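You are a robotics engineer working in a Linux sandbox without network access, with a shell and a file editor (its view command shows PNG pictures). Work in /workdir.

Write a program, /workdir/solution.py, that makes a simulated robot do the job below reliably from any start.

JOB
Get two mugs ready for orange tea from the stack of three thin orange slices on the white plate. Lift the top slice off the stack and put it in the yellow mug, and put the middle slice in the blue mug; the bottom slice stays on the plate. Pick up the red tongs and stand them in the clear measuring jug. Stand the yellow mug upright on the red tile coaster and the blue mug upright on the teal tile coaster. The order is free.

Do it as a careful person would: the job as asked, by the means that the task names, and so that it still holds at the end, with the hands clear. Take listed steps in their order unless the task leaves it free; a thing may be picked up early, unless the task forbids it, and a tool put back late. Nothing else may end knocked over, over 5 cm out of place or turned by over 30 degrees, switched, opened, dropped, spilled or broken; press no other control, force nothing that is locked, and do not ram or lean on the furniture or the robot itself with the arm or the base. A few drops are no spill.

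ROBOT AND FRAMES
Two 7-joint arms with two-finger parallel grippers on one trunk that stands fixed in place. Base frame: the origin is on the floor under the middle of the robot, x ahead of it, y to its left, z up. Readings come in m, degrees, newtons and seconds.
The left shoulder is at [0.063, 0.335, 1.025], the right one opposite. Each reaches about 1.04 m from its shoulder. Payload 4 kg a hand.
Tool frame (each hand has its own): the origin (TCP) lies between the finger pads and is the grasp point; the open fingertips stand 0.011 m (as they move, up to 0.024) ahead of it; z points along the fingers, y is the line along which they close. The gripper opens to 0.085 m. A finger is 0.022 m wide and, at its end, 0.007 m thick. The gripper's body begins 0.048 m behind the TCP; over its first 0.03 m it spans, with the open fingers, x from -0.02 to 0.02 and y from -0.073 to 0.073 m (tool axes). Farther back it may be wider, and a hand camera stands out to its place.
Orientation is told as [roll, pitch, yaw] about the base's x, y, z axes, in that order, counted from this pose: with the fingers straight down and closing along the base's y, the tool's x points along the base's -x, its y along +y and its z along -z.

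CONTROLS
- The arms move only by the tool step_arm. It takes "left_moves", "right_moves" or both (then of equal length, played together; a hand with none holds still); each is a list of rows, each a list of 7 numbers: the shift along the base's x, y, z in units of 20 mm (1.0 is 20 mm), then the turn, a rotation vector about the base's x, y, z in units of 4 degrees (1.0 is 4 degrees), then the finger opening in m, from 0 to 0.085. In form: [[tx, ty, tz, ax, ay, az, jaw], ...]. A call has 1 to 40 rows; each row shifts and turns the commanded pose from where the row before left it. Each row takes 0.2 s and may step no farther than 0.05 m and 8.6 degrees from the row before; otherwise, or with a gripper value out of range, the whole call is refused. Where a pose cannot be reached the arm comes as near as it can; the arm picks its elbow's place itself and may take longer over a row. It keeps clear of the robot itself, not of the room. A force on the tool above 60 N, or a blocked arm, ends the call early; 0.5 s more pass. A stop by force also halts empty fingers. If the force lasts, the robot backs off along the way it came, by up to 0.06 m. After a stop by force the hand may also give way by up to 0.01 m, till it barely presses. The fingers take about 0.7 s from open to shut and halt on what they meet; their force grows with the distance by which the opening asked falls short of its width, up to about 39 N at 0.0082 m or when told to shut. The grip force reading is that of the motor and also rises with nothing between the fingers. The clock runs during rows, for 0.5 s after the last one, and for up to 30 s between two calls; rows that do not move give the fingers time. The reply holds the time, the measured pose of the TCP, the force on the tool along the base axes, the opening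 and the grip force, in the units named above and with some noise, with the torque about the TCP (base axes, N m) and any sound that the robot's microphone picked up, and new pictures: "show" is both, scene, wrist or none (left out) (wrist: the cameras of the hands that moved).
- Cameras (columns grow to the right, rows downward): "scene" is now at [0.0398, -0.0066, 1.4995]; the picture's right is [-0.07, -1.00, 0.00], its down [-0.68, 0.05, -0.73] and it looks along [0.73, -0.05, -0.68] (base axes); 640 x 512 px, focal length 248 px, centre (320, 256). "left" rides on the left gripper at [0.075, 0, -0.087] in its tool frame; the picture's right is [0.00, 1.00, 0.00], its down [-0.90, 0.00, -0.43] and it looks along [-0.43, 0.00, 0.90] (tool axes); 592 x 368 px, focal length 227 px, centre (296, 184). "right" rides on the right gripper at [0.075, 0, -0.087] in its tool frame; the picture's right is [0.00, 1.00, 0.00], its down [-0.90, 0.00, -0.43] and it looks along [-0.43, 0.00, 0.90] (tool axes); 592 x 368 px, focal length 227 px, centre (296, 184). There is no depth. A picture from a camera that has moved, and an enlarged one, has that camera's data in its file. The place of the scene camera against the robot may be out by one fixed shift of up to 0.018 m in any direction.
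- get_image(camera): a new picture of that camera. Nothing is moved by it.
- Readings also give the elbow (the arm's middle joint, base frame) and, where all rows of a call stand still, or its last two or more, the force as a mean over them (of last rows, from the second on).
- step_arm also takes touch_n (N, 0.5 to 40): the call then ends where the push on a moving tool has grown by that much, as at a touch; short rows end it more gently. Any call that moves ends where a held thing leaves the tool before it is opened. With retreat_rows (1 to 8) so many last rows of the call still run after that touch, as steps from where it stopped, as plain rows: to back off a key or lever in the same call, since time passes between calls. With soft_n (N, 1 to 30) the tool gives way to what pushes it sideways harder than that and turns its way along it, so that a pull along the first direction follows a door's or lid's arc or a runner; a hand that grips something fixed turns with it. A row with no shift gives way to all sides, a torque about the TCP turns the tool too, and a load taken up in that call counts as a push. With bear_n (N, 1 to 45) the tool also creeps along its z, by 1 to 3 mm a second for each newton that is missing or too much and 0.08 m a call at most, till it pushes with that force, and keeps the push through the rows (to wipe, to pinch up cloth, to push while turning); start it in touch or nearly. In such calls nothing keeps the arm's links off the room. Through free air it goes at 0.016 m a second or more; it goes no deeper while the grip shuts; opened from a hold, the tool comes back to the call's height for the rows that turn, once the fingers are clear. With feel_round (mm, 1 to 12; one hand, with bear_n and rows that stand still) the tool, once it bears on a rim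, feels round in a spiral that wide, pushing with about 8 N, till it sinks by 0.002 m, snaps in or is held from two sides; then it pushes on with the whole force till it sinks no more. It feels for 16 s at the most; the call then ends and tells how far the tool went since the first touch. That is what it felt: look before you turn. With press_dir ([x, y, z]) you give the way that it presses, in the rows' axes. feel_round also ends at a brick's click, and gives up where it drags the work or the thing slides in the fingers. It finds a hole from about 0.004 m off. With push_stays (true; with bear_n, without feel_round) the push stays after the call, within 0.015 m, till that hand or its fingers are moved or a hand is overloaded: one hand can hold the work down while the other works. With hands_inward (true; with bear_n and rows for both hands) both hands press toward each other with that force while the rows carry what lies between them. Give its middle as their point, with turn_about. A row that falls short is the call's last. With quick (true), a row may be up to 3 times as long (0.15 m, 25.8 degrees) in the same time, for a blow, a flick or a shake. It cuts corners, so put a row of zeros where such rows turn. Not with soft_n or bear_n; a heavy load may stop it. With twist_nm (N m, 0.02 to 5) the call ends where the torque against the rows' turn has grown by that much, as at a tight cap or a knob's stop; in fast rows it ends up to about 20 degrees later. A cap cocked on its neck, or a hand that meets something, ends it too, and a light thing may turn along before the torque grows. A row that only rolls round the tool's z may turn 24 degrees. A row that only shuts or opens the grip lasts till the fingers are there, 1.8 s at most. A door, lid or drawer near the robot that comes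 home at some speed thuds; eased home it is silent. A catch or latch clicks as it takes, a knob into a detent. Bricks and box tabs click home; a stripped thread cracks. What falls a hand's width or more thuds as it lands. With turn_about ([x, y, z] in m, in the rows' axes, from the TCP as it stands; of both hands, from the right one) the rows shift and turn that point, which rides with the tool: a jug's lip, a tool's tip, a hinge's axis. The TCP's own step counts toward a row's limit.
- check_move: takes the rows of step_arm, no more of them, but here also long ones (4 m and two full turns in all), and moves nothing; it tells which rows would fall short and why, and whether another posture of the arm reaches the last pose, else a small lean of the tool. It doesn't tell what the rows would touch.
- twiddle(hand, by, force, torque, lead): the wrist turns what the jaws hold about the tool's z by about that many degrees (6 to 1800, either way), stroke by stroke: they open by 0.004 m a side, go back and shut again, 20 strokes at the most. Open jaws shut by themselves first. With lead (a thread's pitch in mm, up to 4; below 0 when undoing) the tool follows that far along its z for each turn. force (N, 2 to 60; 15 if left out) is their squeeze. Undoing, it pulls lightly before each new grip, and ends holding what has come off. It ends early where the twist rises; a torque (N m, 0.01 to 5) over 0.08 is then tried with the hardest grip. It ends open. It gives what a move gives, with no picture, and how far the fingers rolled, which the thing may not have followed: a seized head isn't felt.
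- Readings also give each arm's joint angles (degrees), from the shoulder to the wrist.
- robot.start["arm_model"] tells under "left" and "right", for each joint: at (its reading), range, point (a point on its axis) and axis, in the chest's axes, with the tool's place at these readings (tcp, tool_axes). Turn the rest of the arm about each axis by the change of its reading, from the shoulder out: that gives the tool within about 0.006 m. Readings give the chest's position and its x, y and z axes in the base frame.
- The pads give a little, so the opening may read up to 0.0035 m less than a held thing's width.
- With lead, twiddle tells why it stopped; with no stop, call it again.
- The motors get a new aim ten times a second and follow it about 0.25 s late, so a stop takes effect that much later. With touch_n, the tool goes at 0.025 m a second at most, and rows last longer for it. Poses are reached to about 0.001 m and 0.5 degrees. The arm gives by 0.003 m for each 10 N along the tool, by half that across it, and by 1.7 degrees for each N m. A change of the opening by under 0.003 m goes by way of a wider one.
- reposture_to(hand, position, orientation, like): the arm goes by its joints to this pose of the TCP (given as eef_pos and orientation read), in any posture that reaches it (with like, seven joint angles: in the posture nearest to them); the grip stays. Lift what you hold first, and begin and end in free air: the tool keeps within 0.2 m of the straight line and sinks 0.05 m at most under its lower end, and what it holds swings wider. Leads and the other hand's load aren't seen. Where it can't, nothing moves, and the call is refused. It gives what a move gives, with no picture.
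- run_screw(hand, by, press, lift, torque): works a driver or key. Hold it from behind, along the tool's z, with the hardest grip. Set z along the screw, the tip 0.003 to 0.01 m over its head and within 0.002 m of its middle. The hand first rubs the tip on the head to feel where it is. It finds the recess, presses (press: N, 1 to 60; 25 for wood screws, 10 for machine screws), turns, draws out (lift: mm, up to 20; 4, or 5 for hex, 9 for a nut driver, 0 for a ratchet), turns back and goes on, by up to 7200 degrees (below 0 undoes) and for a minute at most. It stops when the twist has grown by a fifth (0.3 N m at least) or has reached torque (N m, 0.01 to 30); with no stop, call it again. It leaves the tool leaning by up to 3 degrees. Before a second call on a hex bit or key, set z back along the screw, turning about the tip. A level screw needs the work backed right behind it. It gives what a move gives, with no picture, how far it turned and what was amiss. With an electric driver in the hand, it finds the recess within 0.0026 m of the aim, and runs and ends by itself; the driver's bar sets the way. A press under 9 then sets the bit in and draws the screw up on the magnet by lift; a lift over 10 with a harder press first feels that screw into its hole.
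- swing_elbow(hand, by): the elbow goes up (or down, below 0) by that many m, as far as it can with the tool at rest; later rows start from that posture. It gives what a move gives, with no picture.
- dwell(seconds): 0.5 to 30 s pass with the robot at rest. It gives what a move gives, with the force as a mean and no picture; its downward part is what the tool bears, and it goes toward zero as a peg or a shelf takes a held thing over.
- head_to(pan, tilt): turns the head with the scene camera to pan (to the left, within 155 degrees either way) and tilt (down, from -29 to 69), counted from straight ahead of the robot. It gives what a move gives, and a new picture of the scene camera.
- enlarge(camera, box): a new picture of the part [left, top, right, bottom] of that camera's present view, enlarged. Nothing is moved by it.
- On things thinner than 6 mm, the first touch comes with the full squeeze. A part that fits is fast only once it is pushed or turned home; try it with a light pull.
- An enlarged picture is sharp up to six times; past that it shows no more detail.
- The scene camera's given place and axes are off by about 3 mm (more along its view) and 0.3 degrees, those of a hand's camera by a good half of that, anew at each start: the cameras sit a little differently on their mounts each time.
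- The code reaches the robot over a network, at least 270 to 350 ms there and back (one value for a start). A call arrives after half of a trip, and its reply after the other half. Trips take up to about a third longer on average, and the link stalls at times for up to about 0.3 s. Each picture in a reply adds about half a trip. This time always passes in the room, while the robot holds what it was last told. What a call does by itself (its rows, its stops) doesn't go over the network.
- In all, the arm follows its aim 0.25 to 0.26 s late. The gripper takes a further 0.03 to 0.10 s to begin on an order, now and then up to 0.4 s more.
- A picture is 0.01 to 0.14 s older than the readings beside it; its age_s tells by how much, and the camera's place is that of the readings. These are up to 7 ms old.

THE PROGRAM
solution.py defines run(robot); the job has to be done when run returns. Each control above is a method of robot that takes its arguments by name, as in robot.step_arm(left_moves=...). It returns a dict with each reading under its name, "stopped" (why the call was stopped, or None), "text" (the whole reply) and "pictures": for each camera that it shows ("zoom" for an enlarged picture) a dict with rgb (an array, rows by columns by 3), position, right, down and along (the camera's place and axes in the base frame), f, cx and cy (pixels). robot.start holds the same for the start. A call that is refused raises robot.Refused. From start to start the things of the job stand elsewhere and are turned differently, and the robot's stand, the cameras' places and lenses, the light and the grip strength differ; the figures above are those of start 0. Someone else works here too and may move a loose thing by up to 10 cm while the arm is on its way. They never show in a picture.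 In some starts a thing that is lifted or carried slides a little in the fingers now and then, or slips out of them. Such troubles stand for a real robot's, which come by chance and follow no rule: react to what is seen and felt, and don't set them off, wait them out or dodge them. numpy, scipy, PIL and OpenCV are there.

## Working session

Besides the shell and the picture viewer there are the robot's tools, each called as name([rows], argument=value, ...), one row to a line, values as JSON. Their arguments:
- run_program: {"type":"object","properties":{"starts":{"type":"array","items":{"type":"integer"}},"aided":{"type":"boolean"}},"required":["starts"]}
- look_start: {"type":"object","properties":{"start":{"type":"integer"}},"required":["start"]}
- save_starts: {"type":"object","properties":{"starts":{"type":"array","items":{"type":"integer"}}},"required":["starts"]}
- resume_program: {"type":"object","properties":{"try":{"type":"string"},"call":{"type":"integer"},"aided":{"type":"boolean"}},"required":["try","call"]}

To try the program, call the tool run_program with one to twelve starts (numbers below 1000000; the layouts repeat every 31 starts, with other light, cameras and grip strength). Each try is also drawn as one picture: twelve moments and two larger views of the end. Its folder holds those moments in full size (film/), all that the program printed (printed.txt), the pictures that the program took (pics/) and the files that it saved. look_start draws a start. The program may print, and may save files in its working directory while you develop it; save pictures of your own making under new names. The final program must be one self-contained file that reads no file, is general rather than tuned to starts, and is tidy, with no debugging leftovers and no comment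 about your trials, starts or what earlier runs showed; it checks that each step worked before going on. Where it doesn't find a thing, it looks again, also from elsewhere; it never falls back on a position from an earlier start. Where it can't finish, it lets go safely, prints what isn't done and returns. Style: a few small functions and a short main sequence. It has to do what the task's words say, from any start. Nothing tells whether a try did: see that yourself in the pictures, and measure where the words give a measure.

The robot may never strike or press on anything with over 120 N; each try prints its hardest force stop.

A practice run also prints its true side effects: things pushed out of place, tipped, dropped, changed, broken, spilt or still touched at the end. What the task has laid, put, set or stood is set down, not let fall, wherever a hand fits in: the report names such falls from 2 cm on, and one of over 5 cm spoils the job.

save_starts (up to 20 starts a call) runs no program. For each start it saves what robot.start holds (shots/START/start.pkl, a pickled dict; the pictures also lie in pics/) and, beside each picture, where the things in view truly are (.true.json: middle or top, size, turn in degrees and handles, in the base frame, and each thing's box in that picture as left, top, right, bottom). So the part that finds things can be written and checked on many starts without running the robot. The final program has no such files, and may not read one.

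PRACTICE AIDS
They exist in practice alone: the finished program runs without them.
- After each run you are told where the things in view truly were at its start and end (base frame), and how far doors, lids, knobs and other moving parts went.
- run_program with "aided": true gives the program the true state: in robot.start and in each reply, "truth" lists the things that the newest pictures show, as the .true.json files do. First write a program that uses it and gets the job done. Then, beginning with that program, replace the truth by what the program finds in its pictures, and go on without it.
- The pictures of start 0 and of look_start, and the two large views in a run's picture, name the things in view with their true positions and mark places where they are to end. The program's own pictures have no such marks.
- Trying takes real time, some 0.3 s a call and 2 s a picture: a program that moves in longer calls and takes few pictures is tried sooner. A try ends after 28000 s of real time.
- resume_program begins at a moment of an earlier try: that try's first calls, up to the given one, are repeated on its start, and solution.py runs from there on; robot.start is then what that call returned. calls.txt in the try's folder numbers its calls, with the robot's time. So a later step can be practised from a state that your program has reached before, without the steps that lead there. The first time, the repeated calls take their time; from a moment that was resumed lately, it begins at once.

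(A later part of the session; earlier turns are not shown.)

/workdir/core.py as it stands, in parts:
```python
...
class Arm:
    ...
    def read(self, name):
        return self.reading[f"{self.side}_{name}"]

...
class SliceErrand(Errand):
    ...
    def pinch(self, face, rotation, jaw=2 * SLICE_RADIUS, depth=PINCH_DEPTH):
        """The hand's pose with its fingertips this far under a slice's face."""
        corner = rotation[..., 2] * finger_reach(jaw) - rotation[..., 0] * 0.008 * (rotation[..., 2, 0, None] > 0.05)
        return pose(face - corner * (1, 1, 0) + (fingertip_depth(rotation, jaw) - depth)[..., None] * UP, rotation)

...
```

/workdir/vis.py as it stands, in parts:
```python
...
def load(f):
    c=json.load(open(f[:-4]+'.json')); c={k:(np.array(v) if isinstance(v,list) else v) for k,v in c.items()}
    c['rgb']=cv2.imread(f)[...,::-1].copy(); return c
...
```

run_program(starts=[140,141,142,143,155,156,157,158,159,160], aided=true)

```text
start 140: the program ran to its end; ended at 302 s after 165 calls; force stops 0; side effects: slice broken; picture: runs/037_start140/film.png
truly, at the start (base frame, m): orange slice middle [0.593, -0.31, 0.9], turned 90.0 degrees; mug middle [0.527, 0.213, 0.92], turned -4.0 degrees; orange slice middle [0.593, -0.31, 0.892], turned 90.0 degrees; mug middle [0.573, -0.046, 0.92], turned 175.0 degrees; tongs middle [0.77, 0.381, 0.89], turned 67.0 degrees; measuring jug middle [0.482, 0.432, 0.947], turned 91.0 degrees; tile coaster middle [0.835, 0.03, 0.879], turned 119.0 degrees; tile coaster middle [0.818, -0.12, 0.879], turned 68.0 degrees
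truly, at the end (base frame, m): orange slice middle [0.595, -0.309, 0.9], turned 89.0 degrees; mug middle [0.527, 0.213, 0.92], turned -4.0 degrees; orange slice middle [0.597, -0.314, 0.892], turned 88.0 degrees; mug middle [0.573, -0.046, 0.92], turned 175.0 degrees; tongs middle [0.77, 0.381, 0.89], turned 67.0 degrees; measuring jug middle [0.482, 0.432, 0.947], turned 91.0 degrees; tile coaster middle [0.835, 0.03, 0.879], turned 119.0 degrees; tile coaster middle [0.818, -0.12, 0.879], turned 68.0 degrees; coffee bag middle [0.62, -0.94, 0.937], turned 75.0 degrees; repellent bottle middle [0.58, 0.685, 0.953], turned 16.0 degrees; candle jar lid middle [0.675, 0.67, 0.97], turned 90.0 degrees; hand gel bottle middle [0.585, 0.61, 0.975], turned -18.0 degrees; citronella candle jar middle [0.675, 0.67, 0.925], turned 90.0 degrees; tea tin lid middle [0.652, 0.59, 0.948], turned 90.0 degrees; tea tin middle [0.652, 0.59, 0.914], turned 90.0 degrees; rattan tray middle [0.72, 0.64, 0.902], turned -180.0 degrees
truly, parts that move: plate drawer slides from 0 (shut) to 425 (open) mm: 0 at the start, 0 to 0 on the way, 0 at the end
cap

start 141: the program ran to its end; ended at 286 s after 165 calls; force stops 0; side effects: slice broken; picture: runs/037_start141/film.png
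truly, at the start (base frame, m): orange slice middle [0.56, -0.442, 0.9], turned 90.0 degrees; mug middle [0.509, -0.049, 0.92], turned -173.0 degrees; orange slice middle [0.56, -0.442, 0.892], turned 90.0 degrees; mug middle [0.481, -0.18, 0.92], turned -96.0 degrees; tongs middle [0.825, 0.187, 0.89], turned -94.0 degrees; measuring jug middle [0.503, 0.153, 0.947], turned -146.0 degrees; tile coaster middle [0.711, 0.084, 0.879], turned 10.0 degrees; tile coaster middle [0.691, -0.052, 0.879], turned 77.0 degrees
truly, at the end (base frame, m): orange slice middle [0.563, -0.443, 0.9], turned 90.0 degrees; mug middle [0.509, -0.049, 0.92], turned -173.0 degrees; orange slice middle [0.559, -0.443, 0.892], turned 89.0 degrees; mug middle [0.481, -0.18, 0.92], turned -96.0 degrees; tongs middle [0.825, 0.187, 0.89], turned -94.0 degrees; measuring jug middle [0.503, 0.153, 0.947], turned -146.0 degrees; tile coaster middle [0.711, 0.084, 0.879], turned 10.0 degrees; tile coaster middle [0.691, -0.052, 0.879], turned 77.0 degrees; coffee bag middle [0.62, -0.99, 0.937], turned 75.0 degrees; repellent bottle middle [0.58, 0.635, 0.953], turned 16.0 degrees; candle jar lid middle [0.675, 0.62, 0.97], turned 90.0 degrees; hand gel bottle middle [0.585, 0.56, 0.975], turned -18.0 degrees; citronella candle jar middle [0.675, 0.62, 0.925], turned 90.0 degrees; tea tin lid middle [0.652, 0.54, 0.948], turned 90.0 degrees
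truly, parts that move: cutlery top drawer slides from 0 (shut) to 425 (open) mm: 0 at the start, 0 to 0 on the way, 0 at the end
cap

start 142: the program ran to its end; ended at 287 s after 165 calls; force stops 0; side effects: slice broken; picture: runs/037_start142/film.png
truly, at the start (base frame, m): orange slice middle [0.56, -0.414, 0.9], turned 90.0 degrees; mug middle [0.481, 0.026, 0.92], turned -15.0 degrees; orange slice middle [0.56, -0.414, 0.892], turned 90.0 degrees; mug middle [0.544, -0.174, 0.92], turned 53.0 degrees; tongs middle [0.624, 0.135, 0.89], turned -91.0 degrees; measuring jug middle [0.491, 0.311, 0.947], turned -70.0 degrees; tile coaster middle [0.786, 0.1, 0.879], turned 23.0 degrees; tile coaster middle [0.802, -0.289, 0.879], turned 28.0 degrees
truly, at the end (base frame, m): orange slice middle [0.559, -0.415, 0.9], turned 94.0 degrees; mug middle [0.481, 0.026, 0.92], turned -15.0 degrees; orange slice middle [0.561, -0.413, 0.892], turned 92.0 degrees; mug middle [0.544, -0.174, 0.92], turned 53.0 degrees; tongs middle [0.624, 0.135, 0.89], turned -91.0 degrees; measuring jug middle [0.491, 0.311, 0.947], turned -70.0 degrees; tile coaster middle [0.786, 0.1, 0.879], turned 23.0 degrees; tile coaster middle [0.802, -0.289, 0.879], turned 28.0 degrees; coffee bag middle [0.62, -0.94, 0.937], turned 75.0 degrees; repellent bottle middle [0.58, 0.685, 0.953], turned 16.0 degrees; candle jar lid middle [0.675, 0.67, 0.97], turned 90.0 degrees; hand gel bottle middle [0.585, 0.61, 0.975], turned -18.0 degrees; citronella candle jar middle [0.675, 0.67, 0.925], turned 90.0 degrees; tea tin lid middle [0.652, 0.59, 0.948], turned 90.0 degrees; tea tin middle [0.652, 0.59, 0.914], turned 90.0 degrees
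truly, parts that move: cutlery top drawer slides from 0 (shut) to 425 (open) mm: 0 at the start, 0 to 0 on the way, 0 at the end
cap

start 143: the program ran to its end; ended at 286 s after 165 calls; force stops 0; side effects: none; picture: runs/037_start143/film.png
truly, at the start (base frame, m): orange slice middle [0.669, -0.36, 0.9], turned 90.0 degrees; mug middle [0.57, 0.07, 0.92], turned -173.0 degrees; orange slice middle [0.669, -0.36, 0.892], turned 90.0 degrees; mug middle [0.477, -0.203, 0.92], turned -61.0 degrees; tongs middle [0.773, 0.303, 0.89], turned -46.0 degrees; measuring jug middle [0.567, 0.226, 0.947], turned 100.0 degrees; tile coaster middle [0.799, -0.09, 0.879], turned 158.0 degrees; tile coaster middle [0.887, -0.254, 0.879], turned -166.0 degrees
truly, at the end (base frame, m): orange slice middle [0.671, -0.359, 0.9], turned 89.0 degrees; mug middle [0.57, 0.07, 0.92], turned -173.0 degrees; orange slice middle [0.668, -0.361, 0.892], turned 90.0 degrees; mug middle [0.477, -0.203, 0.92], turned -61.0 degrees; tongs middle [0.773, 0.303, 0.89], turned -46.0 degrees; measuring jug middle [0.567, 0.226, 0.947], turned 100.0 degrees; tile coaster middle [0.799, -0.09, 0.879], turned 158.0 degrees; tile coaster middle [0.887, -0.254, 0.879], turned -166.0 degrees; coffee bag middle [0.62, -0.99, 0.937], turned 75.0 degrees; repellent bottle middle [0.58, 0.635, 0.953], turned 16.0 degrees; candle jar lid middle [0.675, 0.62, 0.97], turned 90.0 degrees; hand gel bottle middle [0.585, 0.56, 0.975], turned -18.0 degrees; citronella candle jar middle [0.675, 0.62, 0.925], turned 90.0 degrees; tea tin lid middle [0.652, 0.54, 0.948], turned 90.0 degrees
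truly, parts that move: plate drawer slides from 0 (shut) to 425 (open) mm: 0 at the start, 0 to 0 on the way, 0 at the end; cutlery top drawer slides from 0 (shut) to 425 (open) mm: 0 at the start, 0 to 0 on the way, 0 at the end
cap

start 155: the program ran to its end; ended at 289 s after 165 calls; force stops 0; side effects: none; picture: runs/037_start155/film.png
truly, at the start (base frame, m): orange slice middle [0.56, -0.431, 0.9], turned 90.0 degrees; mug middle [0.49, -0.004, 0.92], turned -19.0 degrees; orange slice middle [0.56, -0.431, 0.892], turned 90.0 degrees; mug middle [0.498, -0.174, 0.92], turned -103.0 degrees; tongs middle [0.776, 0.157, 0.89], turned 16.0 degrees; measuring jug middle [0.505, 0.231, 0.947], turned 120.0 degrees; tile coaster middle [0.848, -0.088, 0.879], turned 41.0 degrees; tile coaster middle [0.648, -0.089, 0.879], turned 79.0 degrees
truly, at the end (base frame, m): orange slice middle [0.562, -0.432, 0.9], turned 90.0 degrees; mug middle [0.49, -0.004, 0.92], turned -19.0 degrees; orange slice middle [0.56, -0.433, 0.892], turned 90.0 degrees; mug middle [0.498, -0.174, 0.92], turned -103.0 degrees; tongs middle [0.776, 0.157, 0.89], turned 16.0 degrees; measuring jug middle [0.505, 0.231, 0.947], turned 120.0 degrees; tile coaster middle [0.848, -0.088, 0.879], turned 41.0 degrees; tile coaster middle [0.648, -0.089, 0.879], turned 79.0 degrees; coffee bag middle [0.62, -0.99, 0.937], turned 75.0 degrees; repellent bottle middle [0.58, 0.635, 0.953], turned 16.0 degrees; candle jar lid middle [0.675, 0.62, 0.97], turned 90.0 degrees; hand gel bottle middle [0.585, 0.56, 0.975], turned -18.0 degrees; citronella candle jar middle [0.675, 0.62, 0.925], turned 90.0 degrees; tea tin lid middle [0.652, 0.54, 0.948],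 turned 90.0 degrees
truly, parts that move: cutlery top drawer slides from 0 (shut) to 425 (open) mm: 0 at the start, 0 to 0 on the way, 0 at the end; plate drawer slides from 0 (shut) to 425 (open) mm: 0 at the start, 0 to 0 on the way, 0 at the end
cap

start 156: the program ran to its end; ended at 295 s after 165 calls; force stops 0; side effects: slice broken; picture: runs/037_start156/film.png
truly, at the start (base frame, m): orange slice middle [0.56, -0.27, 0.9], turned 90.0 degrees; mug middle [0.632, 0.03, 0.92], turned 42.0 degrees; orange slice middle [0.56, -0.27, 0.892], turned 90.0 degrees; mug middle [0.487, -0.009, 0.92], turned 83.0 degrees; tongs middle [0.642, 0.285, 0.89], turned 90.0 degrees; measuring jug middle [0.48, 0.386, 0.947], turned -112.0 degrees; tile coaster middle [0.751, 0.236, 0.879], turned -95.0 degrees; tile coaster middle [0.768, -0.148, 0.879], turned -84.0 degrees; orange slice middle [0.56, -0.27, 0.884], turned 90.0 degrees; fruit plate middle [0.577, -0.24, 0.884], turned 90.0 degrees
truly, at the end (base frame, m): orange slice middle [0.558, -0.272, 0.9], turned 93.0 degrees; mug middle [0.632, 0.03, 0.92], turned 42.0 degrees; orange slice middle [0.56, -0.271, 0.892], turned 89.0 degrees; mug middle [0.487, -0.009, 0.92], turned 83.0 degrees; tongs middle [0.642, 0.285, 0.89], turned 90.0 degrees; measuring jug middle [0.48, 0.386, 0.947], turned -112.0 degrees; tile coaster middle [0.751, 0.236, 0.879], turned -95.0 degrees; tile coaster middle [0.768, -0.148, 0.879], turned -84.0 degrees; coffee bag middle [0.62, -0.94, 0.937], turned 75.0 degrees; repellent bottle middle [0.58, 0.685, 0.953], turned 16.0 degrees; candle jar lid middle [0.675, 0.67, 0.97], turned 90.0 degrees; hand gel bottle middle [0.585, 0.61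, 0.975], turned -18.0 degrees; citronella candle jar middle [0.675, 0.67, 0.925], turned 90.0 degrees; tea tin lid middle [0.652, 0.59, 0.948], turned 90.0 degrees; tea tin middle [0.652, 0.59, 0.914], turned 90.0 degrees
truly, parts that move: plate drawer slides from 0 (shut) to 425 (open) mm: 0 at the start, 0 to 0 on the way, 0 at the end
cap

start 157: the program ran to its end; ended at 301 s after 165 calls; force stops 0; side effects: slice broken; picture: runs/037_start157/film.png
truly, at the start (base frame, m): orange slice middle [0.497, -0.31, 0.9], turned 90.0 degrees; mug middle [0.435, 0.081, 0.92], turned 92.0 degrees; orange slice middle [0.497, -0.31, 0.892], turned 90.0 degrees; mug middle [0.571, 0.007, 0.92], turned 52.0 degrees; tongs middle [0.701, 0.36, 0.89], turned -151.0 degrees; measuring jug middle [0.453, 0.369, 0.947], turned -84.0 degrees; tile coaster middle [0.721, 0.108, 0.879], turned -26.0 degrees; tile coaster middle [0.708, -0.116, 0.879], turned -19.0 degrees; fruit plate middle [0.514, -0.28, 0.884], turned 90.0 degrees; orange slice middle [0.497, -0.31, 0.884], turned 90.0 degrees
truly, at the end (base frame, m): orange slice middle [0.497, -0.31, 0.9], turned 86.0 degrees; mug middle [0.435, 0.081, 0.92], turned 92.0 degrees; orange slice middle [0.5, -0.312, 0.892], turned 90.0 degrees; mug middle [0.571, 0.007, 0.92], turned 52.0 degrees; tongs middle [0.701, 0.36, 0.89], turned -151.0 degrees; measuring jug middle [0.453, 0.369, 0.947], turned -84.0 degrees; tile coaster middle [0.721, 0.108, 0.879], turned -26.0 degrees; tile coaster middle [0.708, -0.116, 0.879], turned -19.0 degrees; coffee bag middle [0.62, -0.94, 0.937], turned 75.0 degrees; repellent bottle middle [0.58, 0.685, 0.953], turned 16.0 degrees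; candle jar lid middle [0.675, 0.67, 0.97], turned 90.0 degrees; hand gel bottle middle [0.585, 0.61, 0.975], turned -18.0 degrees; citronella candle jar middle [0.675, 0.67, 0.925], turned 90.0 degrees; tea tin lid middle [0.652, 0.59, 0.948], turned 90.0 degrees; tea tin middle [0.652, 0.59, 0.914], turned 90.0 degrees; rattan tray middle [0.72, 0.64, 0.902], turned -180.0 degrees
truly, parts that move: plate drawer slides from 0 (shut) to 425 (open) mm: 0 at the start, 0 to 0 on the way, 0 at the end
cap

start 158: the program ran to its end; ended at 290 s after 165 calls; force stops 0; side effects: slice broken; picture: runs/037_start158/film.png
truly, at the start (base frame, m): orange slice middle [0.56, -0.389, 0.9], turned 90.0 degrees; mug middle [0.547, 0.016, 0.92], turned 112.0 degrees; orange slice middle [0.56, -0.389, 0.892], turned 90.0 degrees; mug middle [0.51, -0.17, 0.92], turned -164.0 degrees; tongs middle [0.599, 0.273, 0.89], turned 108.0 degrees; measuring jug middle [0.455, 0.406, 0.947], turned 87.0 degrees; tile coaster middle [0.699, 0.003, 0.879], turned 84.0 degrees; tile coaster middle [0.845, -0.304, 0.879], turned -95.0 degrees
truly, at the end (base frame, m): orange slice middle [0.561, -0.389, 0.9], turned 89.0 degrees; mug middle [0.547, 0.016, 0.92], turned 112.0 degrees; orange slice middle [0.562, -0.387, 0.892], turned 89.0 degrees; mug middle [0.51, -0.17, 0.92], turned -164.0 degrees; tongs middle [0.599, 0.273, 0.89], turned 108.0 degrees; measuring jug middle [0.455, 0.406, 0.947], turned 87.0 degrees; tile coaster middle [0.699, 0.003, 0.879], turned 84.0 degrees; tile coaster middle [0.845, -0.304, 0.879], turned -95.0 degrees; coffee bag middle [0.62, -0.94, 0.937], turned 75.0 degrees; repellent bottle middle [0.58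, 0.685, 0.953], turned 16.0 degrees; candle jar lid middle [0.675, 0.67, 0.97], turned 90.0 degrees; hand gel bottle middle [0.585, 0.61, 0.975], turned -18.0 degrees; citronella candle jar middle [0.675, 0.67, 0.925], turned 90.0 degrees; tea tin lid middle [0.652, 0.59, 0.948], turned 90.0 degrees; tea tin middle [0.652, 0.59, 0.914], turned 90.0 degrees; rattan tray middle [0.72, 0.64, 0.902], turned -180.0 degrees
truly, parts that move: cutlery top drawer slides from 0 (shut) to 425 (open) mm: 0 at the start, 0 to 0 on the way, 0 at the end
cap

start 159: the program ran to its end; ended at 289 s after 165 calls; force stops 0; side effects: none; picture: runs/037_start159/film.png
truly, at the start (base frame, m): orange slice middle [0.698, -0.46, 0.9], turned 90.0 degrees; mug middle [0.597, -0.015, 0.92], turned 71.0 degrees; orange slice middle [0.698, -0.46, 0.892], turned 90.0 degrees; mug middle [0.624, -0.163, 0.92], turned 170.0 degrees; tongs middle [0.983, 0.226, 0.89], turned -146.0 degrees; measuring jug middle [0.515, 0.227, 0.947], turned -108.0 degrees; tile coaster middle [0.932, -0.098, 0.879], turned 156.0 degrees; tile coaster middle [0.978, -0.225, 0.879], turned -97.0 degrees
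truly, at the end (base frame, m): orange slice middle [0.698, -0.461, 0.9], turned 86.0 degrees; mug middle [0.597, -0.015, 0.92], turned 71.0 degrees; orange slice middle [0.698, -0.461, 0.892], turned 89.0 degrees; mug middle [0.624, -0.163, 0.92], turned 170.0 degrees; tongs middle [0.983, 0.226, 0.89], turned -146.0 degrees; measuring jug middle [0.515, 0.227, 0.947], turned -108.0 degrees; tile coaster middle [0.932, -0.098, 0.879], turned 156.0 degrees; tile coaster middle [0.978, -0.225, 0.879], turned -97.0 degrees; coffee bag middle [0.62, -1.09, 0.937], turned 75.0 degrees; repellent bottle middle [0.58, 0.535, 0.953], turned 16.0 degrees; candle jar lid middle [0.675, 0.52, 0.97], turned 90.0 degrees
truly, parts that move: plate drawer slides from 0 (shut) to 425 (open) mm: 0 at the start, 0 to 0 on the way, 0 at the end; cutlery top drawer slides from 0 (shut) to 425 (open) mm: 0 at the start, 0 to 0 on the way, 0 at the end
cap

start 160: the program ran to its end; ended at 287 s after 165 calls; force stops 0; side effects: none; picture: runs/037_start160/film.png
truly, at the start (base frame, m): orange slice middle [0.498, -0.31, 0.9], turned 90.0 degrees; mug middle [0.5, 0.131, 0.92], turned -93.0 degrees; orange slice middle [0.498, -0.31, 0.892], turned 90.0 degrees; mug middle [0.435, -0.032, 0.92], turned -93.0 degrees; tongs middle [0.749, 0.283, 0.89], turned -159.0 degrees; measuring jug middle [0.478, 0.328, 0.947], turned -54.0 degrees; tile coaster middle [0.806, -0.075, 0.879], turned 175.0 degrees; tile coaster middle [0.741, -0.233, 0.879], turned -92.0 degrees; fruit plate middle [0.515, -0.28, 0.884], turned 90.0 degrees; orange slice middle [0.498, -0.31, 0.884], turned 90.0 degrees
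truly, at the end (base frame, m): orange slice middle [0.498, -0.31, 0.9], turned 87.0 degrees; mug middle [0.5, 0.131, 0.92], turned -93.0 degrees; orange slice middle [0.498, -0.309, 0.892], turned 90.0 degrees; mug middle [0.435, -0.032, 0.92], turned -93.0 degrees; tongs middle [0.749, 0.283, 0.89], turned -159.0 degrees; measuring jug middle [0.478, 0.328, 0.947], turned -54.0 degrees; tile coaster middle [0.806, -0.075, 0.879], turned 175.0 degrees; tile coaster middle [0.741, -0.233, 0.879], turned -92.0 degrees; coffee bag middle [0.62, -0.94, 0.937], turned 75.0 degrees; repellent bottle middle [0.58, 0.685, 0.953], turned 16.0 degrees; candle jar lid middle [0.675, 0.67, 0.97], turned 90.0 degrees; hand gel bottle middle [0.585, 0.61, 0.975], turned -18.0 degrees; citronella candle jar middle [0.675, 0.67, 0.925], turned 90.0 degrees; tea tin lid middle [0.652, 0.59, 0.948], turned 90.0 degrees; tea tin middle [0.652, 0.59, 0.914], turned 90.0 degrees; rattan tray middle [0.72, 0.64, 0.902], turned -180.0 degrees
truly, parts that move: plate drawer slides from 0 (shut) to 425 (open) mm: 0 at the start, 0 to 0 on the way, 0 at the end
cap
```

```bash
cd /workdir; python3 - <<'E'
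import json,glob,collections,numpy as np
n=collections.Counter(); ev=collections.Counter(); G=collections.defaultdict(list)
for p in sorted(glob.glob('runs/037_*/pinch.json')):
    D=json.load(open(p)); s=''
    for i,(v,c,ask,dt,w0,g0,L,w,g) in enumerate(D):
        n[v]+=1; G[v].append(g)
        cn=D[i+1][1] if i+1<len(D) else c
        if L or g0>15 or abs(w0-w)>1.5 or cn<c-0.9:
            ev[v]+=1; s+=' [%d v%d c%.1f %.1f/%.1f%s>%.1f/%.1f]'%(i,v,c,w0,g0,'L' if L else '',w,g)
    print(p.split('/')[1][4:], 'c %.1f->%.1f'%(D[3][1],D[-1][1]), s)
for v in range(6): print(v,n[v],ev[v],np.round(np.percentile(G[v],[0,5,25,50,75,95,100]),1))
E
```

```text
start140 c 58.6->48.1  [3 v3 c58.6 53.7/3.6L>53.1/3.0] [4 v4 c55.3 52.1/0.7L>52.1/0.9] [14 v4 c53.3 50.2/2.0>50.2/1.7] [16 v0 c51.5 51.0/0.7L>51.0/1.3] [19 v4 c52.9 50.3/0.8L>50.3/1.7] [20 v5 c51.4 48.8/2.2L>48.8/2.1] [25 v5 c50.0 47.9/2.6L>47.6/8.6] [26 v0 c51.1 50.0/0.1>50.0/0.4] [27 v1 c50.0 48.3/0.4>48.3/0.7] [32 v1 c49.0 49.5/0.1L>47.6/3.6] [36 v0 c49.1 48.1/0.3>48.1/0.8] [37 v1 c48.1 46.8/3.2L>46.8/5.0] [40 v4 c49.7 46.5/1.7>46.5/1.8] [45 v4 c49.6 46.8/2.5>46.8/2.0]
start141 c 59.0->54.3  [9 v4 c59.0 61.3/0.0>56.5/1.6] [11 v0 c57.3 55.8/0.3L>55.8/0.7] [14 v4 c57.1 55.1/2.4L>55.1/2.2] [17 v1 c55.9 54.4/3.9>53.7/0.9] [21 v0 c54.6 54.1/0.4L>54.1/0.6]
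start142 c 53.6->38.0  [1 v1 c59.1 57.2/0.5L>57.2/0.4] [2 v2 c57.2 48.9/23.5>52.2/1.1] [6 v1 c52.8 51.0/0.1L>50.5/1.4] [7 v2 c51.5 47.2/2.6L>47.2/1.7] [9 v4 c50.9 47.9/1.5>47.9/0.9] [14 v4 c48.7 45.9/3.5>45.9/3.2] [15 v5 c47.6 44.7/2.5>43.1/3.8] [16 v0 c45.3 43.7/0.9L>43.7/1.0] [18 v3 c44.9 40.8/15.2>40.8/14.9] [19 v4 c44.9 41.0/0.0L>40.8/5.0] [20 v5 c43.4 40.4/0.1L>40.8/1.3] [21 v0 c41.8 40.7/0.1>40.7/0.0] [30 v5 c41.0 37.9/1.3L>37.9/0.9] [35 v4 c40.6 38.0/1.5>38.0/0.9] [40 v4 c40.5 37.5/2.2L>37.5/0.7] [42 v1 c39.2 37.7/0.9>37.7/0.7] [44 v3 c40.4 35.4/7.9>35.4/8.1] [45 v4 c39.2 36.7/2.6L>36.7/2.1]
start143 c 58.2->58.0  [1 v1 c59.0 57.1/1.8>57.1/1.5] [36 v0 c58.3 57.6/1.6L>57.6/1.9] [47 v0 c58.0 56.9/1.8L>56.9/1.7]
start155 c 58.8->59.1  [0 v0 c59.0 70.6/0.2>58.4/0.8] [11 v0 c59.0 58.7/2.3L>58.7/1.1] [31 v0 c59.1 60.0/0.0L>58.3/1.2] [36 v0 c59.1 58.5/1.7L>58.5/1.7]
start156 c 58.8->55.1  [6 v1 c58.5 57.4/3.0L>57.0/3.4] [9 v4 c60.0 57.5/2.0>57.5/1.7] [11 v0 c58.5 59.5/0.1L>57.3/0.3] [36 v0 c56.8 57.4/0.0L>54.9/0.5] [45 v4 c56.4 54.0/2.0>54.0/1.9]
start157 c 57.7->46.8  [1 v1 c58.9 56.9/1.6L>56.9/1.3] [9 v4 c58.7 55.1/4.3>55.1/4.1] [10 v5 c57.2 55.2/4.0L>55.2/4.6] [14 v4 c58.1 55.8/2.0>55.8/2.1] [17 v1 c56.9 54.8/1.6L>54.8/1.1] [19 v4 c55.8 52.6/5.4>52.6/4.5] [20 v5 c54.8 52.1/0.1L>52.4/1.0] [25 v5 c52.2 50.1/3.9L>49.6/2.9] [30 v5 c51.4 49.2/3.9L>49.2/3.6] [31 v0 c51.2 50.1/0.4L>49.5/0.9] [35 v4 c51.2 48.4/3.3>48.4/3.4] [37 v1 c50.1 48.5/1.7L>48.5/1.5] [40 v4 c51.0 48.1/2.1>48.1/2.1] [42 v1 c49.3 48.4/0.1L>47.3/1.4] [45 v4 c48.3 45.4/3.4>45.4/3.4] [46 v5 c47.2 45.6/3.3L>44.0/4.9]
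start158 c 58.6->50.2  [5 v5 c58.6 55.9/0.6L>55.9/0.1] [10 v5 c56.4 54.4/3.1L>54.4/3.1] [15 v5 c55.7 52.9/0.0L>53.1/1.0] [16 v0 c53.1 54.0/0.0L>52.2/1.5] [19 v4 c53.9 51.0/1.9>51.0/2.2] [25 v5 c52.4 49.9/2.6L>49.9/2.5] [26 v0 c51.3 49.9/1.1>49.9/1.0] [31 v0 c51.5 50.5/1.1>50.5/0.8] [32 v1 c50.5 49.7/3.1>54.5/0.0] [40 v4 c51.5 48.6/2.4>48.6/1.1]
start159 c 58.9->59.1  [21 v0 c58.9 58.3/1.7L>58.3/1.4]
start160 c 58.0->55.3  [1 v1 c59.0 57.0/1.0L>57.0/1.2] [5 v5 c58.0 59.1/0.3L>55.2/1.1] [6 v1 c56.1 54.6/2.1L>54.6/2.1] [9 v4 c55.8 53.5/2.6>53.5/2.4] [14 v4 c56.3 53.7/3.5>53.7/2.8] [19 v4 c56.2 53.5/2.7>53.5/2.4]
0 80 20 [0.  0.6 1.  1.4 1.7 2.4 5.2]
1 80 16 [0.  0.9 2.1 2.4 3.3 4.8 5.4]
2 80 2 [ 1.1  4.2  5.4  6.3  7.  10.1 12.8]
3 80 3 [ 3.   6.3  7.6  9.  10.4 12.8 14.9]
4 80 26 [0.7 1.1 2.6 3.  3.4 4.3 5. ]
5 80 15 [0.1 1.1 3.1 3.9 4.7 5.8 8.6]
```

```bash
cd /workdir && python3 - <<'E'
import glob,re,collections
st=collections.Counter()
for p in sorted(glob.glob('runs/0[0-3]*_start*/log.txt')):
    if p.split('/')[1][:3] in('037','026','023','024','025'): continue
    L=open(p).read().split('\n')
    prev=None; cur=None
    for l in L:
        m=re.match(r'(\d+) t(\d+) ([lr]) (\d+) .*jaw (\S+) w (\S+) g (\d+) F \[(.*?)\] J \[.*?\](.*)',l)
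        if m:
            jaw=float(m.group(5)); stop='left the tool' in m.group(9)
            if prev is not None and prev>jaw+.001 and .05<jaw<.06 and m.group(4)=='2':
                cur=[p.split('/')[1],m.group(1),jaw,m.group(6),m.group(7),'L' if stop else '',[]]; st[jaw]+=1
            elif cur and abs(jaw-cur[2])<1e-4:
                cur[6].append((m.group(1),m.group(4),m.group(6),m.group(7),'L' if stop else ''))
            elif cur:
                if cur[5] or any(x[4] or x[3]=='0' for x in cur[6]): print(cur)
                cur=None
            prev=jaw
print(st)
E
```

```text
['007_start0', '24', 0.052, '0.0551', '11', '', [('25', '5', '0.0551', '11', ''), ('26', '20', '0.0518', '0', 'L')]]
['007_start9', '336', 0.052, '0.0554', '8', '', [('337', '5', '0.0554', '8', ''), ('338', '17', '0.0517', '0', 'L')]]
['008_start0', '42', 0.052, '0.0553', '11', '', [('43', '5', '0.0553', '10', ''), ('44', '13', '0.0553', '10', ''), ('45', '1', '0.0553', '11', ''), ('46', '6', '0.0518', '0', 'L')]]
['008_start11', '42', 0.052, '0.0555', '10', '', [('43', '5', '0.0555', '10', ''), ('44', '11', '0.0516', '0', 'L')]]
['008_start9', '42', 0.052, '0.0555', '10', '', [('43', '5', '0.0555', '10', ''), ('44', '14', '0.0550', '0', 'L'), ('45', '11', '0.0522', '0', ''), ('46', '13', '0.0525', '0', '')]]
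['009_start12', '19', 0.052, '0.0556', '11', '', [('20', '5', '0.0556', '11', ''), ('21', '29', '0.0547', '0', 'L')]]
['009_start12', '49', 0.052, '0.0560', '10', '', [('50', '5', '0.0560', '10', ''), ('51', '19', '0.0512', '0', 'L')]]
['010_start34', '19', 0.052, '0.0551', '10', '', [('20', '5', '0.0551', '10', ''), ('21', '18', '0.0551', '10', ''), ('22', '1', '0.0551', '10', ''), ('23', '9', '0.0519', '0', 'L')]]
['010_start46', '49', 0.052, '0.0570', '0', '', [('50', '5', '0.0522', '1', 'L')]]
['018_start12', '51', 0.056, '0.0567', '3', '', [('52', '5', '0.0567', '2', ''), ('53', '15', '0.0558', '0', 'L')]]
['018_start37', '51', 0.056, '0.0565', '2', 'L', [('52', '5', '0.0565', '2', ''), ('53', '20', '0.0565', '1', ''), ('54', '1', '0.0565', '2', ''), ('55', '16', '0.0565', '3', ''), ('56', '4', '0.0565', '2', ''), ('57', '1', '0.0565', '2', '')]]
['018_start40', '20', 0.056, '0.0571', '3', '', [('21', '5', '0.0571', '2', ''), ('22', '27', '0.0560', '0', 'L')]]
['018_start40', '84', 0.056, '0.0573', '3', '', [('85', '5', '0.0573', '3', ''), ('86', '13', '0.0573', '4', ''), ('87', '1', '0.0573', '4', ''), ('88', '16', '0.0553', '0', 'L')]]
['018_start46', '21', 0.052, '0.0535', '0', 'L', [('22', '5', '0.0525', '1', 'L')]]
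['018_start47', '20', 0.056, '0.0568', '3', '', [('21', '5', '0.0568', '3', ''), ('22', '28', '0.0553', '0', 'L')]]
['018_start47', '84', 0.056, '0.0572', '4', '', [('85', '5', '0.0572', '4', ''), ('86', '12', '0.0572', '3', ''), ('87', '1', '0.0572', '4', ''), ('88', '10', '0.0553', '0', 'L')]]
['018_start9', '20', 0.056, '0.0568', '3', '', [('21', '5', '0.0568', '3', ''), ('22', '27', '0.0551', '0', 'L')]]
['028_start40', '23', 0.056, '0.0568', '2', 'L', [('24', '5', '0.0568', '2', ''), ('25', '22', '0.0568', '2', '')]]
['028_start40', '48', 0.056, '0.0577', '2', 'L', [('49', '5', '0.0577', '1', ''), ('50', '14', '0.0577', '1', '')]]
['028_start40', '73', 0.056, '0.0573', '3', 'L', [('74', '5', '0.0573', '2', ''), ('75', '23', '0.0570', '2', '')]]
['030_start65', '20', 0.056, '0.0559', '1', 'L', [('21', '5', '0.0559', '1', ''), ('22', '22', '0.0559', '1', ''), ('23', '1', '0.0559', '1', ''), ('24', '9', '0.0559', '1', ''), ('25', '4', '0.0559', '1', ''), ('26', '1', '0.0559', '1', '')]]
['030_start66', '20', 0.056, '0.0572', '3', '', [('21', '5', '0.0572', '3', ''), ('22', '27', '0.0560', '0', 'L')]]
['030_start75', '20', 0.056, '0.0568', '4', '', [('21', '5', '0.0568', '4', ''), ('22', '27', '0.0568', '3', ''), ('23', '1', '0.0568', '2', ''), ('24', '9', '0.0555', '0', 'L')]]
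['030_start80', '51', 0.056, '0.0568', '3', 'L', [('52', '5', '0.0568', '2', ''), ('53', '13', '0.0563', '2', ''), ('54', '1', '0.0563', '2', ''), ('55', '14', '0.0563', '2', ''), ('56', '4', '0.0563', '2', ''), ('57', '1', '0.0567', '2', '')]]
['033_start132', '20', 0.056, '0.0575', '0', 'L', []]
Counter({0.056: 85, 0.052: 84})
```

```bash
cd /workdir && grep -n "ERRAND\|TROUBLE" runs/033_start136/log.txt | cut -c1-100; awk '/ERRAND the blue mug/,/END/' runs/033_start136/log.txt | grep -v "^    F" | sed 's/ J \[[^]]*\]//' | cut -c1-190 | head -60; grep -n "^def \|^class \|    def " src/p1_vision.py
```

```text
28:ERRAND a slice in the yellow mug
92:ERRAND a slice in the blue mug
157:ERRAND the yellow mug on the red coaster
215:ERRAND the blue mug on the teal coaster
285:ERRAND the blue mug on the teal coaster
348:ERRAND the tongs in the jug
ERRAND the blue mug on the teal coaster
  PLAN left 0.45 [ 0.559 -0.086  0.945] az0 t35 xaz0 0.2s
  PLAN right 0.28 [ 0.559 -0.086  0.945] az-12 t35 xaz-12 0.2s
94 t293 reposture_to right [0.5002, -0.8499, 1.2201] 
95 t300 r 29  [ 0.525 -0.078  1.06 ] err [-1.1 0.9 0.3] jaw 0.085 w 0.0852 g 0 F [0 -0 0] 
96 t301 swing_elbow right [0.5252, -0.0781, 1.0601] 
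97 t302 r 1 look [ 0.525 -0.078  1.06 ] err [-0.6 0.7 0.2] jaw 0.085 w 0.0852 g 0 F [1 -1 0] 
  PLAN right 0.28 [ 0.561 -0.085  0.945] az-12 t35 xaz-12 0.2s
98 t307 r 15 touch [ 0.529 -0.079  0.994] err [0.7 -0.4 0.4] jaw 0.085 w 0.0852 g 0 F [0 0 -0] 
99 t308 r 1 look [ 0.529 -0.079  0.994] err [0.7 -0.3 0.7] jaw 0.085 w 0.0852 g 0 F [-0 -0 1] 
  PLAN right 0.28 [ 0.56  -0.084  0.945] az-12 t35 xaz-12 0.2s
100 t310 r 2  [ 0.528 -0.077  0.994] err [0.7 0.2 0.7] jaw 0.085 w 0.0852 g 0 F [-0 -0 -0] 
101 t313 r 6 touch [ 0.538 -0.08   0.977] err [0.7 -0.3 -0.0] jaw 0.085 w 0.0852 g 0 F [-0 -0 0] 
102 t315 r 9 touch [ 0.561 -0.083  0.945] err [1.0 0.8 0.7] jaw 0.085 w 0.0852 g 0 F [1 -0 1] 
103 t317 r 2  [ 0.561 -0.084  0.946] err [1.2 -0.2 0.8] jaw 0.000 w 0.0789 g 24 F [-0 -1 1] 
104 t319 r 6  [ 0.561 -0.084  0.986] err [0.9 0.7 1.2] jaw 0.000 w 0.0765 g 24 F [0 -0 -3] 
      T orange slice [0.562, -0.084, 0.899] yaw 96.0 tilt 0 [0.895, 0.903] tool [-48.7 0.2 72.0]
      T mug [0.546, -0.091, 0.934] yaw -156.0 tilt 0 [0.889, 0.979] tool [-40.3 10.4 35.2]
  PLACE [ 0.767 -0.114  0.953] az-16 t35 xaz-16 0.0s
105 t322 r 4  [ 0.623 -0.093  0.986] err [1.2 0.4 1.0] jaw 0.000 w 0.0765 g 24 F [-1 -0 -4] 
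      T orange slice [0.624, -0.093, 0.898] yaw 95.0 tilt 0 [0.894, 0.902] tool [-49.6 -0.0 72.3]
      T mug [0.608, -0.1, 0.933] yaw -158.0 tilt 0 [0.888, 0.978] tool [-41.0 10.4 35.6]
106 t323 r 1 look [ 0.623 -0.092  0.986] err [1.0 0.6 1.4] jaw 0.000 w 0.0765 g 23 F [-0 -1 -3] 
  PLACE [ 0.768 -0.114  0.953] az-16 t35 xaz-16 0.0s
107 t327 r 10  [ 0.77  -0.114  0.985] err [1.6 0.1 0.5] jaw 0.000 w 0.0759 g 23 F [-0 1 -3] 
      T orange slice [0.771, -0.115, 0.89] yaw 92.0 tilt 1 [0.885, 0.894] tool [-53.4 0.3 78.8]
      T mug [0.754, -0.12, 0.924] yaw -160.0 tilt 1 [0.879, 0.97] tool [-46.1 9.9 42.5]
      T tile coaster [0.848, -0.128, 0.879] yaw 76.0 tilt 0 [0.875, 0.883] tool [3.8 -8.6 132.4]
108 t329 r 17 touch [ 0.769 -0.114  0.982] err [2.5 0.6 44.5] jaw 0.000 w 0.0759 g 24 F [-0 -0 -1] stopped in row 4 (right hand): the force on the tool changed by as much as was asked; the c
      T orange slice [0.771, -0.115, 0.886] yaw 92.0 tilt 1 [0.882, 0.891] tool [-53.2 0.5 79.6]
      T mug [0.754, -0.12, 0.921] yaw -160.0 tilt 1 [0.875, 0.967] tool [-45.2 10.1 42.4]
      T tile coaster [0.85, -0.128, 0.879] yaw 76.0 tilt 0 [0.875, 0.883] tool [7.8 -9.0 131.1]
109 t330 r 2  [ 0.769 -0.114  0.982] err [0.0 0.0 0.1] jaw 0.085 w 0.0854 g 0 F [-0 0 -0] 
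      T mug [0.754, -0.12, 0.92] yaw -160.0 tilt 2 [0.873, 0.968] tool [-45.9 10.1 43.3]
110 t332 r 7  [ 0.736 -0.104  1.03 ] err [-0.2 -0.6 -0.4] jaw 0.085 w 0.0854 g 0 F [-0 0 0] 
111 t334 r 3  [ 0.735 -0.104  1.06 ] err [-0.3 -0.5 -0.2] jaw 0.085 w 0.0854 g 0 F [-0 0 -0] 
112 t340 r 25  [ 0.501 -0.849  1.22 ] err [0.8 0.6 -0.5] jaw 0.085 w 0.0854 g 0 F [0 0 1] 
END True
ERRAND the blue mug on the teal coaster
  PLAN left 1.12 [ 0.766 -0.113  0.96 ] az0 t54 xaz0 0.1s
  PLAN right 0.28 [ 0.766 -0.113  0.953] az0 t35 xaz0 0.1s
119 t366 reposture_to right [0.5001, -0.8503, 1.2202] 
120 t372 r 25  [ 0.731 -0.112  1.06 ] err [-0.1 1.0 -0.1] jaw 0.085 w 0.0854 g 0 F [1 0 -0] 
121 t374 swing_elbow right [0.731, -0.1127, 1.0604] 
122 t375 r 1 look [ 0.731 -0.113  1.06 ] err [-0.1 0.7 0.2] jaw 0.085 w 0.0854 g 0 F [0 0 1] 
  PLAN right 0.31 [ 0.77  -0.114  0.945] az0 t35 xaz0 0.2s
123 t380 r 15 touch [ 0.735 -0.114  0.994] err [-0.4 0.9 0.4] jaw 0.085 w 0.0854 g 0 F [0 0 1] 
124 t381 r 1 look [ 0.735 -0.114  0.994] err [-0.4 0.9 0.8] jaw 0.085 w 0.0854 g 0 F [-1 -0 0] 
  PLAN right 0.31 [ 0.769 -0.114  0.945] az0 t35 xaz0 0.1s
125 t383 r 2  [ 0.734 -0.113  0.994] err [-0.7 1.2 -0.0] jaw 0.085 w 0.0854 g 0 F [-0 -1 0] 
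126 t385 r 6 touch [ 0.747 -0.114  0.977] err [-0.2 1.5 -0.2] jaw 0.085 w 0.0854 g 0 F [-0 -0 0] 
127 t388 r 9 touch [ 0.768 -0.115  0.944] err [-0.9 1.2 -0.5] jaw 0.085 w 0.0854 g 0 F [0 1 -0] 
128 t390 r 2  [ 0.768 -0.114  0.945] err [-1.2 1.7 -0.0] jaw 0.000 w 0.0806 g 24 F [1 -0 0] 
129 t392 r 6  [ 0.769 -0.115  0.985] err [0.0 1.2 -0.0] jaw 0.000 w 0.0806 g 24 F [0 0 -3] 
      T orange slice [0.772, -0.115, 0.926] yaw 92.0 tilt 2 [0.921, 0.931] tool [-31.6 0.3 49.8]
      T mug [0.755, -0.121, 0.96] yaw -160.0 tilt 2 [0.913, 1.007] tool [-26.0 6.3 12.2]
  PLACE [ 0.85  -0.129  0.953] az4 t35 xaz4 0.0s
130 t394 r 1 look [ 0.769 -0.115  0.985] err [-0.1 1.3 -0.3] jaw 0.000 w 0.0806 g 24 F [-0 0 -3] 
  PLACE [ 0.85  -0.128  0.953] az4 t35 xaz4 0.0s
131 t397 r 7  [ 0.849 -0.127  0.985] err [-0.6 1.1 0.7] jaw 0.000 w 0.0806 g 23 F [0 -0 -3] 
3:class View:
6:    def __init__(self, picture, shift=0.0, cast=None):
22:    def counter_value(self, image):
28:    def pixels(self, points):
32:    def sample(self, image, points):
37:    def overhead(self, image, height, middle, half, step, border=cv2.BORDER_CONSTANT):
45:    def masked(self, outlines):
52:    def past_fingers(self, jaw):
58:    def without(self, *bodies):
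64:    def beside_mugs(self, feet):
67:    def sharpened(self):
73:    def tint(self, colour):
76:    def along_edges(self, lines):
84:def edge_angles(image, gain, free, faint):
93:class Search:
100:    def __post_init__(self):
103:    def flat(self, view, image, height, border=cv2.BORDER_CONSTANT):
106:    def cells(self, reach):
110:    def within(self, distance, limit):
113:    def band(self, inner, outer):
119:    def correlate(self, image, kernel):
123:    def share(self, view, colour, height, inner, outer):
127:    def verdict(self, views, colour, height):
132:    def circle(self, view, height, inner, outer, faint):
141:    def off(self, boxes, distance):
147:    def best(self, rating, turn=0.0):
152:    def best_turned(self, image, kernel, turns):
156:    def turned(self, reach, turn):
162:def search_area(near, within, step):
166:def locate(rate, near, within):
173:def camera_shift(views, tools):
194:def find_mug(views, colour, near, within, foot=0.0):
196:    def rate(search):
197:        def in_view(view):
215:def find_coaster(views, colour, near, within):
217:    def fit(search, turns):
218:        def tile(turn):
231:def find_jug(views, taken, near, within):
233:    def rate(search):
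251:def find_tongs(views, near, within):
263:    def outline(turn):
266:    def kernel(turn):
271:    def misfit(change):
282:def fit_tongs(view, frame, spread):
299:def find_slices(views, colour, bottom, top, taken, near, within):
301:    def rate(search):
310:def find_plate(views, near, within):
316:def find_tray(views):
327:def find_stood_tongs(views, jug):
333:    def redness(end, x, y, toward, lean, spin):
346:def disc(middle, radius):
352:def warm_share(views, face):
359:def rim_match(view, mug):
364:def ruddiness(view, mug):
```

```bash
cd /workdir && python3 - <<'E'
import glob,re,collections
# mug carries: tool offsets of the mug (truth) and widths along each carry
n=0
for p in sorted(glob.glob('runs/0[0-3]*_start*/log.txt')):
    if p.split('/')[1][:3] < '008': continue
    txt=open(p).read()
    for m in re.finditer(r'ERRAND the (\w+) mug on.*?\nEND (\w+)',txt,re.S):
        seq=[];held=False; tools=[]
        for l in m.group(0).split('\n'):
            k=re.match(r'(\d+) t(\d+) ([lr]) (\d+) .*jaw (\S+) w (\S+) g (\d+) F \[(.*?)\] J \[.*?\](.*)',l)
            if k:
                held=float(k.group(5))==0
                if held: seq.append((k.group(1),round(float(k.group(6))*1000,1),int(k.group(7)),'L' if 'left the' in k.group(9) else ''))
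            t=re.match(r' +T mug .*tilt (\S+) \[(\S+), .*tool \[(.*?)\]',l)
            if t and held: tools.append((seq[-1][0],[round(float(x)) for x in t.group(3).split()],t.group(1)))
        if not seq: continue
        n+=1
        ws=[s[1] for s in seq]
        import numpy as np
        T=np.array([t[1] for t in tools if np.linalg.norm(t[1])<75]) if tools else np.zeros((0,3))
        slid=len(T)>1 and np.abs(T-T[0]).max()>4
        if max(ws)-min(ws)>.7 or slid or any(s[3] for s in seq): print(p.split('/')[1],m.group(1),m.group(2),[s[1:] if s[3] else s[1] for s in seq],'g',seq[0][2],[(t[0],*t[1],t[2]) for t in tools][:5])
print(n)
E
```

```text
008_start0 yellow True [78.1, 78.1, 78.1, 78.1, 77.2, 77.2] g 38 [('68', -3, 9, 29, '0'), ('69', -3, 9, 28, '0'), ('71', -5, 10, 29, '1'), ('72', -4, 10, 29, '0')]
009_start0 yellow True [78.8, 78.8, 78.8, 78.8, 77.1, 77.1] g 39 [('77', -11, 9, 31, '0'), ('78', -11, 9, 30, '0'), ('80', -12, 10, 31, '0'), ('81', -12, 11, 32, '0')]
009_start11 yellow True [80.8, 80.6, 79.8, 79.8, 79.8, 79.8] g 38 [('102', -37, 4, 8, '2'), ('103', -38, 4, 6, '3'), ('105', -38, 4, 6, '3'), ('106', -38, 4, 6, '2')]
009_start17 yellow True [78.6, 78.6, 78.6, 78.6, 78.6, 77.4] g 44 [('77', -27, 10, 13, '0'), ('78', -28, 9, 13, '0'), ('80', -27, 9, 12, '0'), ('81', -28, 10, 15, '1')]
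009_start17 blue True [77.4, 77.4, 76.8, 76.8, 76.8, 76.8] g 44 [('102', -4, 10, 29, '0'), ('103', -7, 10, 34, '1'), ('105', -7, 11, 34, '1'), ('106', -7, 10, 34, '1')]
010_start12 blue False [78.9, (0.3, 21, 'L')] g 26 [('102', -44, -25, 55, '0')]
010_start37 blue False [80.9, (0.0, 16, 'L')] g 23 [('77', -30, 5, 57, '0')]
010_start37 blue True [78.5, 78.5, 78.5, 78.5, 76.7, 76.7] g 23 [('101', -19, 11, 31, '0'), ('102', -19, 11, 31, '0'), ('104', -20, 11, 31, '1'), ('105', -20, 11, 32, '0')]
010_start41 yellow True [77.3, 77.3, 77.3, 77.3, 76.8, 76.8] g 43 [('102', -30, 0, 10, '0'), ('103', -30, 1, 10, '0'), ('105', -34, 1, 19, '5'), ('106', -34, 0, 18, '4')]
018_start12 yellow True [78.4, 78.4, 77.2, 77.2, 77.2, 77.2] g 26 [('142', -34, -1, 6, '0'), ('143', -35, -1, 8, '1'), ('145', -36, -1, 8, '1'), ('146', -36, -1, 8, '1')]
018_start12 blue True [78.6, 78.6, 77.2, 77.2, 77.2, 77.2] g 26 [('167', -27, 8, 12, '0'), ('168', -28, 10, 12, '1'), ('170', -28, 10, 12, '2'), ('171', -29, 10, 12, '1')]
018_start41 yellow True [77.1, 76.0, 76.0, 76.0, 76.0, 76.0] g 42 [('104', -39, 0, 32, '0'), ('105', -40, 0, 32, '0'), ('107', -40, 0, 32, '0'), ('108', -40, 0, 31, '0')]
018_start9 blue True [79.3, 79.3, 79.3, 79.3, 78.2, 78.2] g 30 [('137', -2, 9, 28, '0'), ('138', -1, 9, 28, '0'), ('140', -3, 9, 29, '0'), ('141', -2, 10, 29, '0')]
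030_start62 yellow True [81.4, 81.4, 81.4, 81.4, 80.5, 80.5] g 29 [('79', -1, 5, 28, '0'), ('80', -1, 6, 29, '0'), ('82', -3, 6, 31, '2'), ('83', -3, 5, 32, '2')]
030_start66 yellow False [80.5, (0.0, 23, 'L')] g 29 [('137', -43, -1, 56, '0')]
030_start70 yellow True [78.9, 78.9, 78.9, 78.9, 77.7, 77.7] g 41 [('78', 1, -1, 31, '0'), ('79', 1, -2, 31, '0'), ('80', 1, -2, 31, '0'), ('82', 1, -1, 31, '0'), ('83', 1, -2, 31, '0')]
030_start70 blue False [78.9, 68.6] g 42 [('103', -2, 9, 29, '0'), ('104', -29, 13, 58, '3')]
033_start110 blue True [80.4, 80.4, 80.4, 80.4, 80.4, 79.3] g 25 [('104', 0, 3, 29, '0'), ('105', 0, 4, 29, '0'), ('107', 0, 4, 29, '0'), ('108', -2, 3, 30, '1')]
033_start136 blue True [78.9, 76.5, 76.5, 76.5, 75.9, 75.9] g 24 [('104', -40, 10, 35, '0'), ('105', -41, 10, 36, '0'), ('107', -46, 10, 42, '1'), ('108', -45, 10, 42, '1')]
147
```

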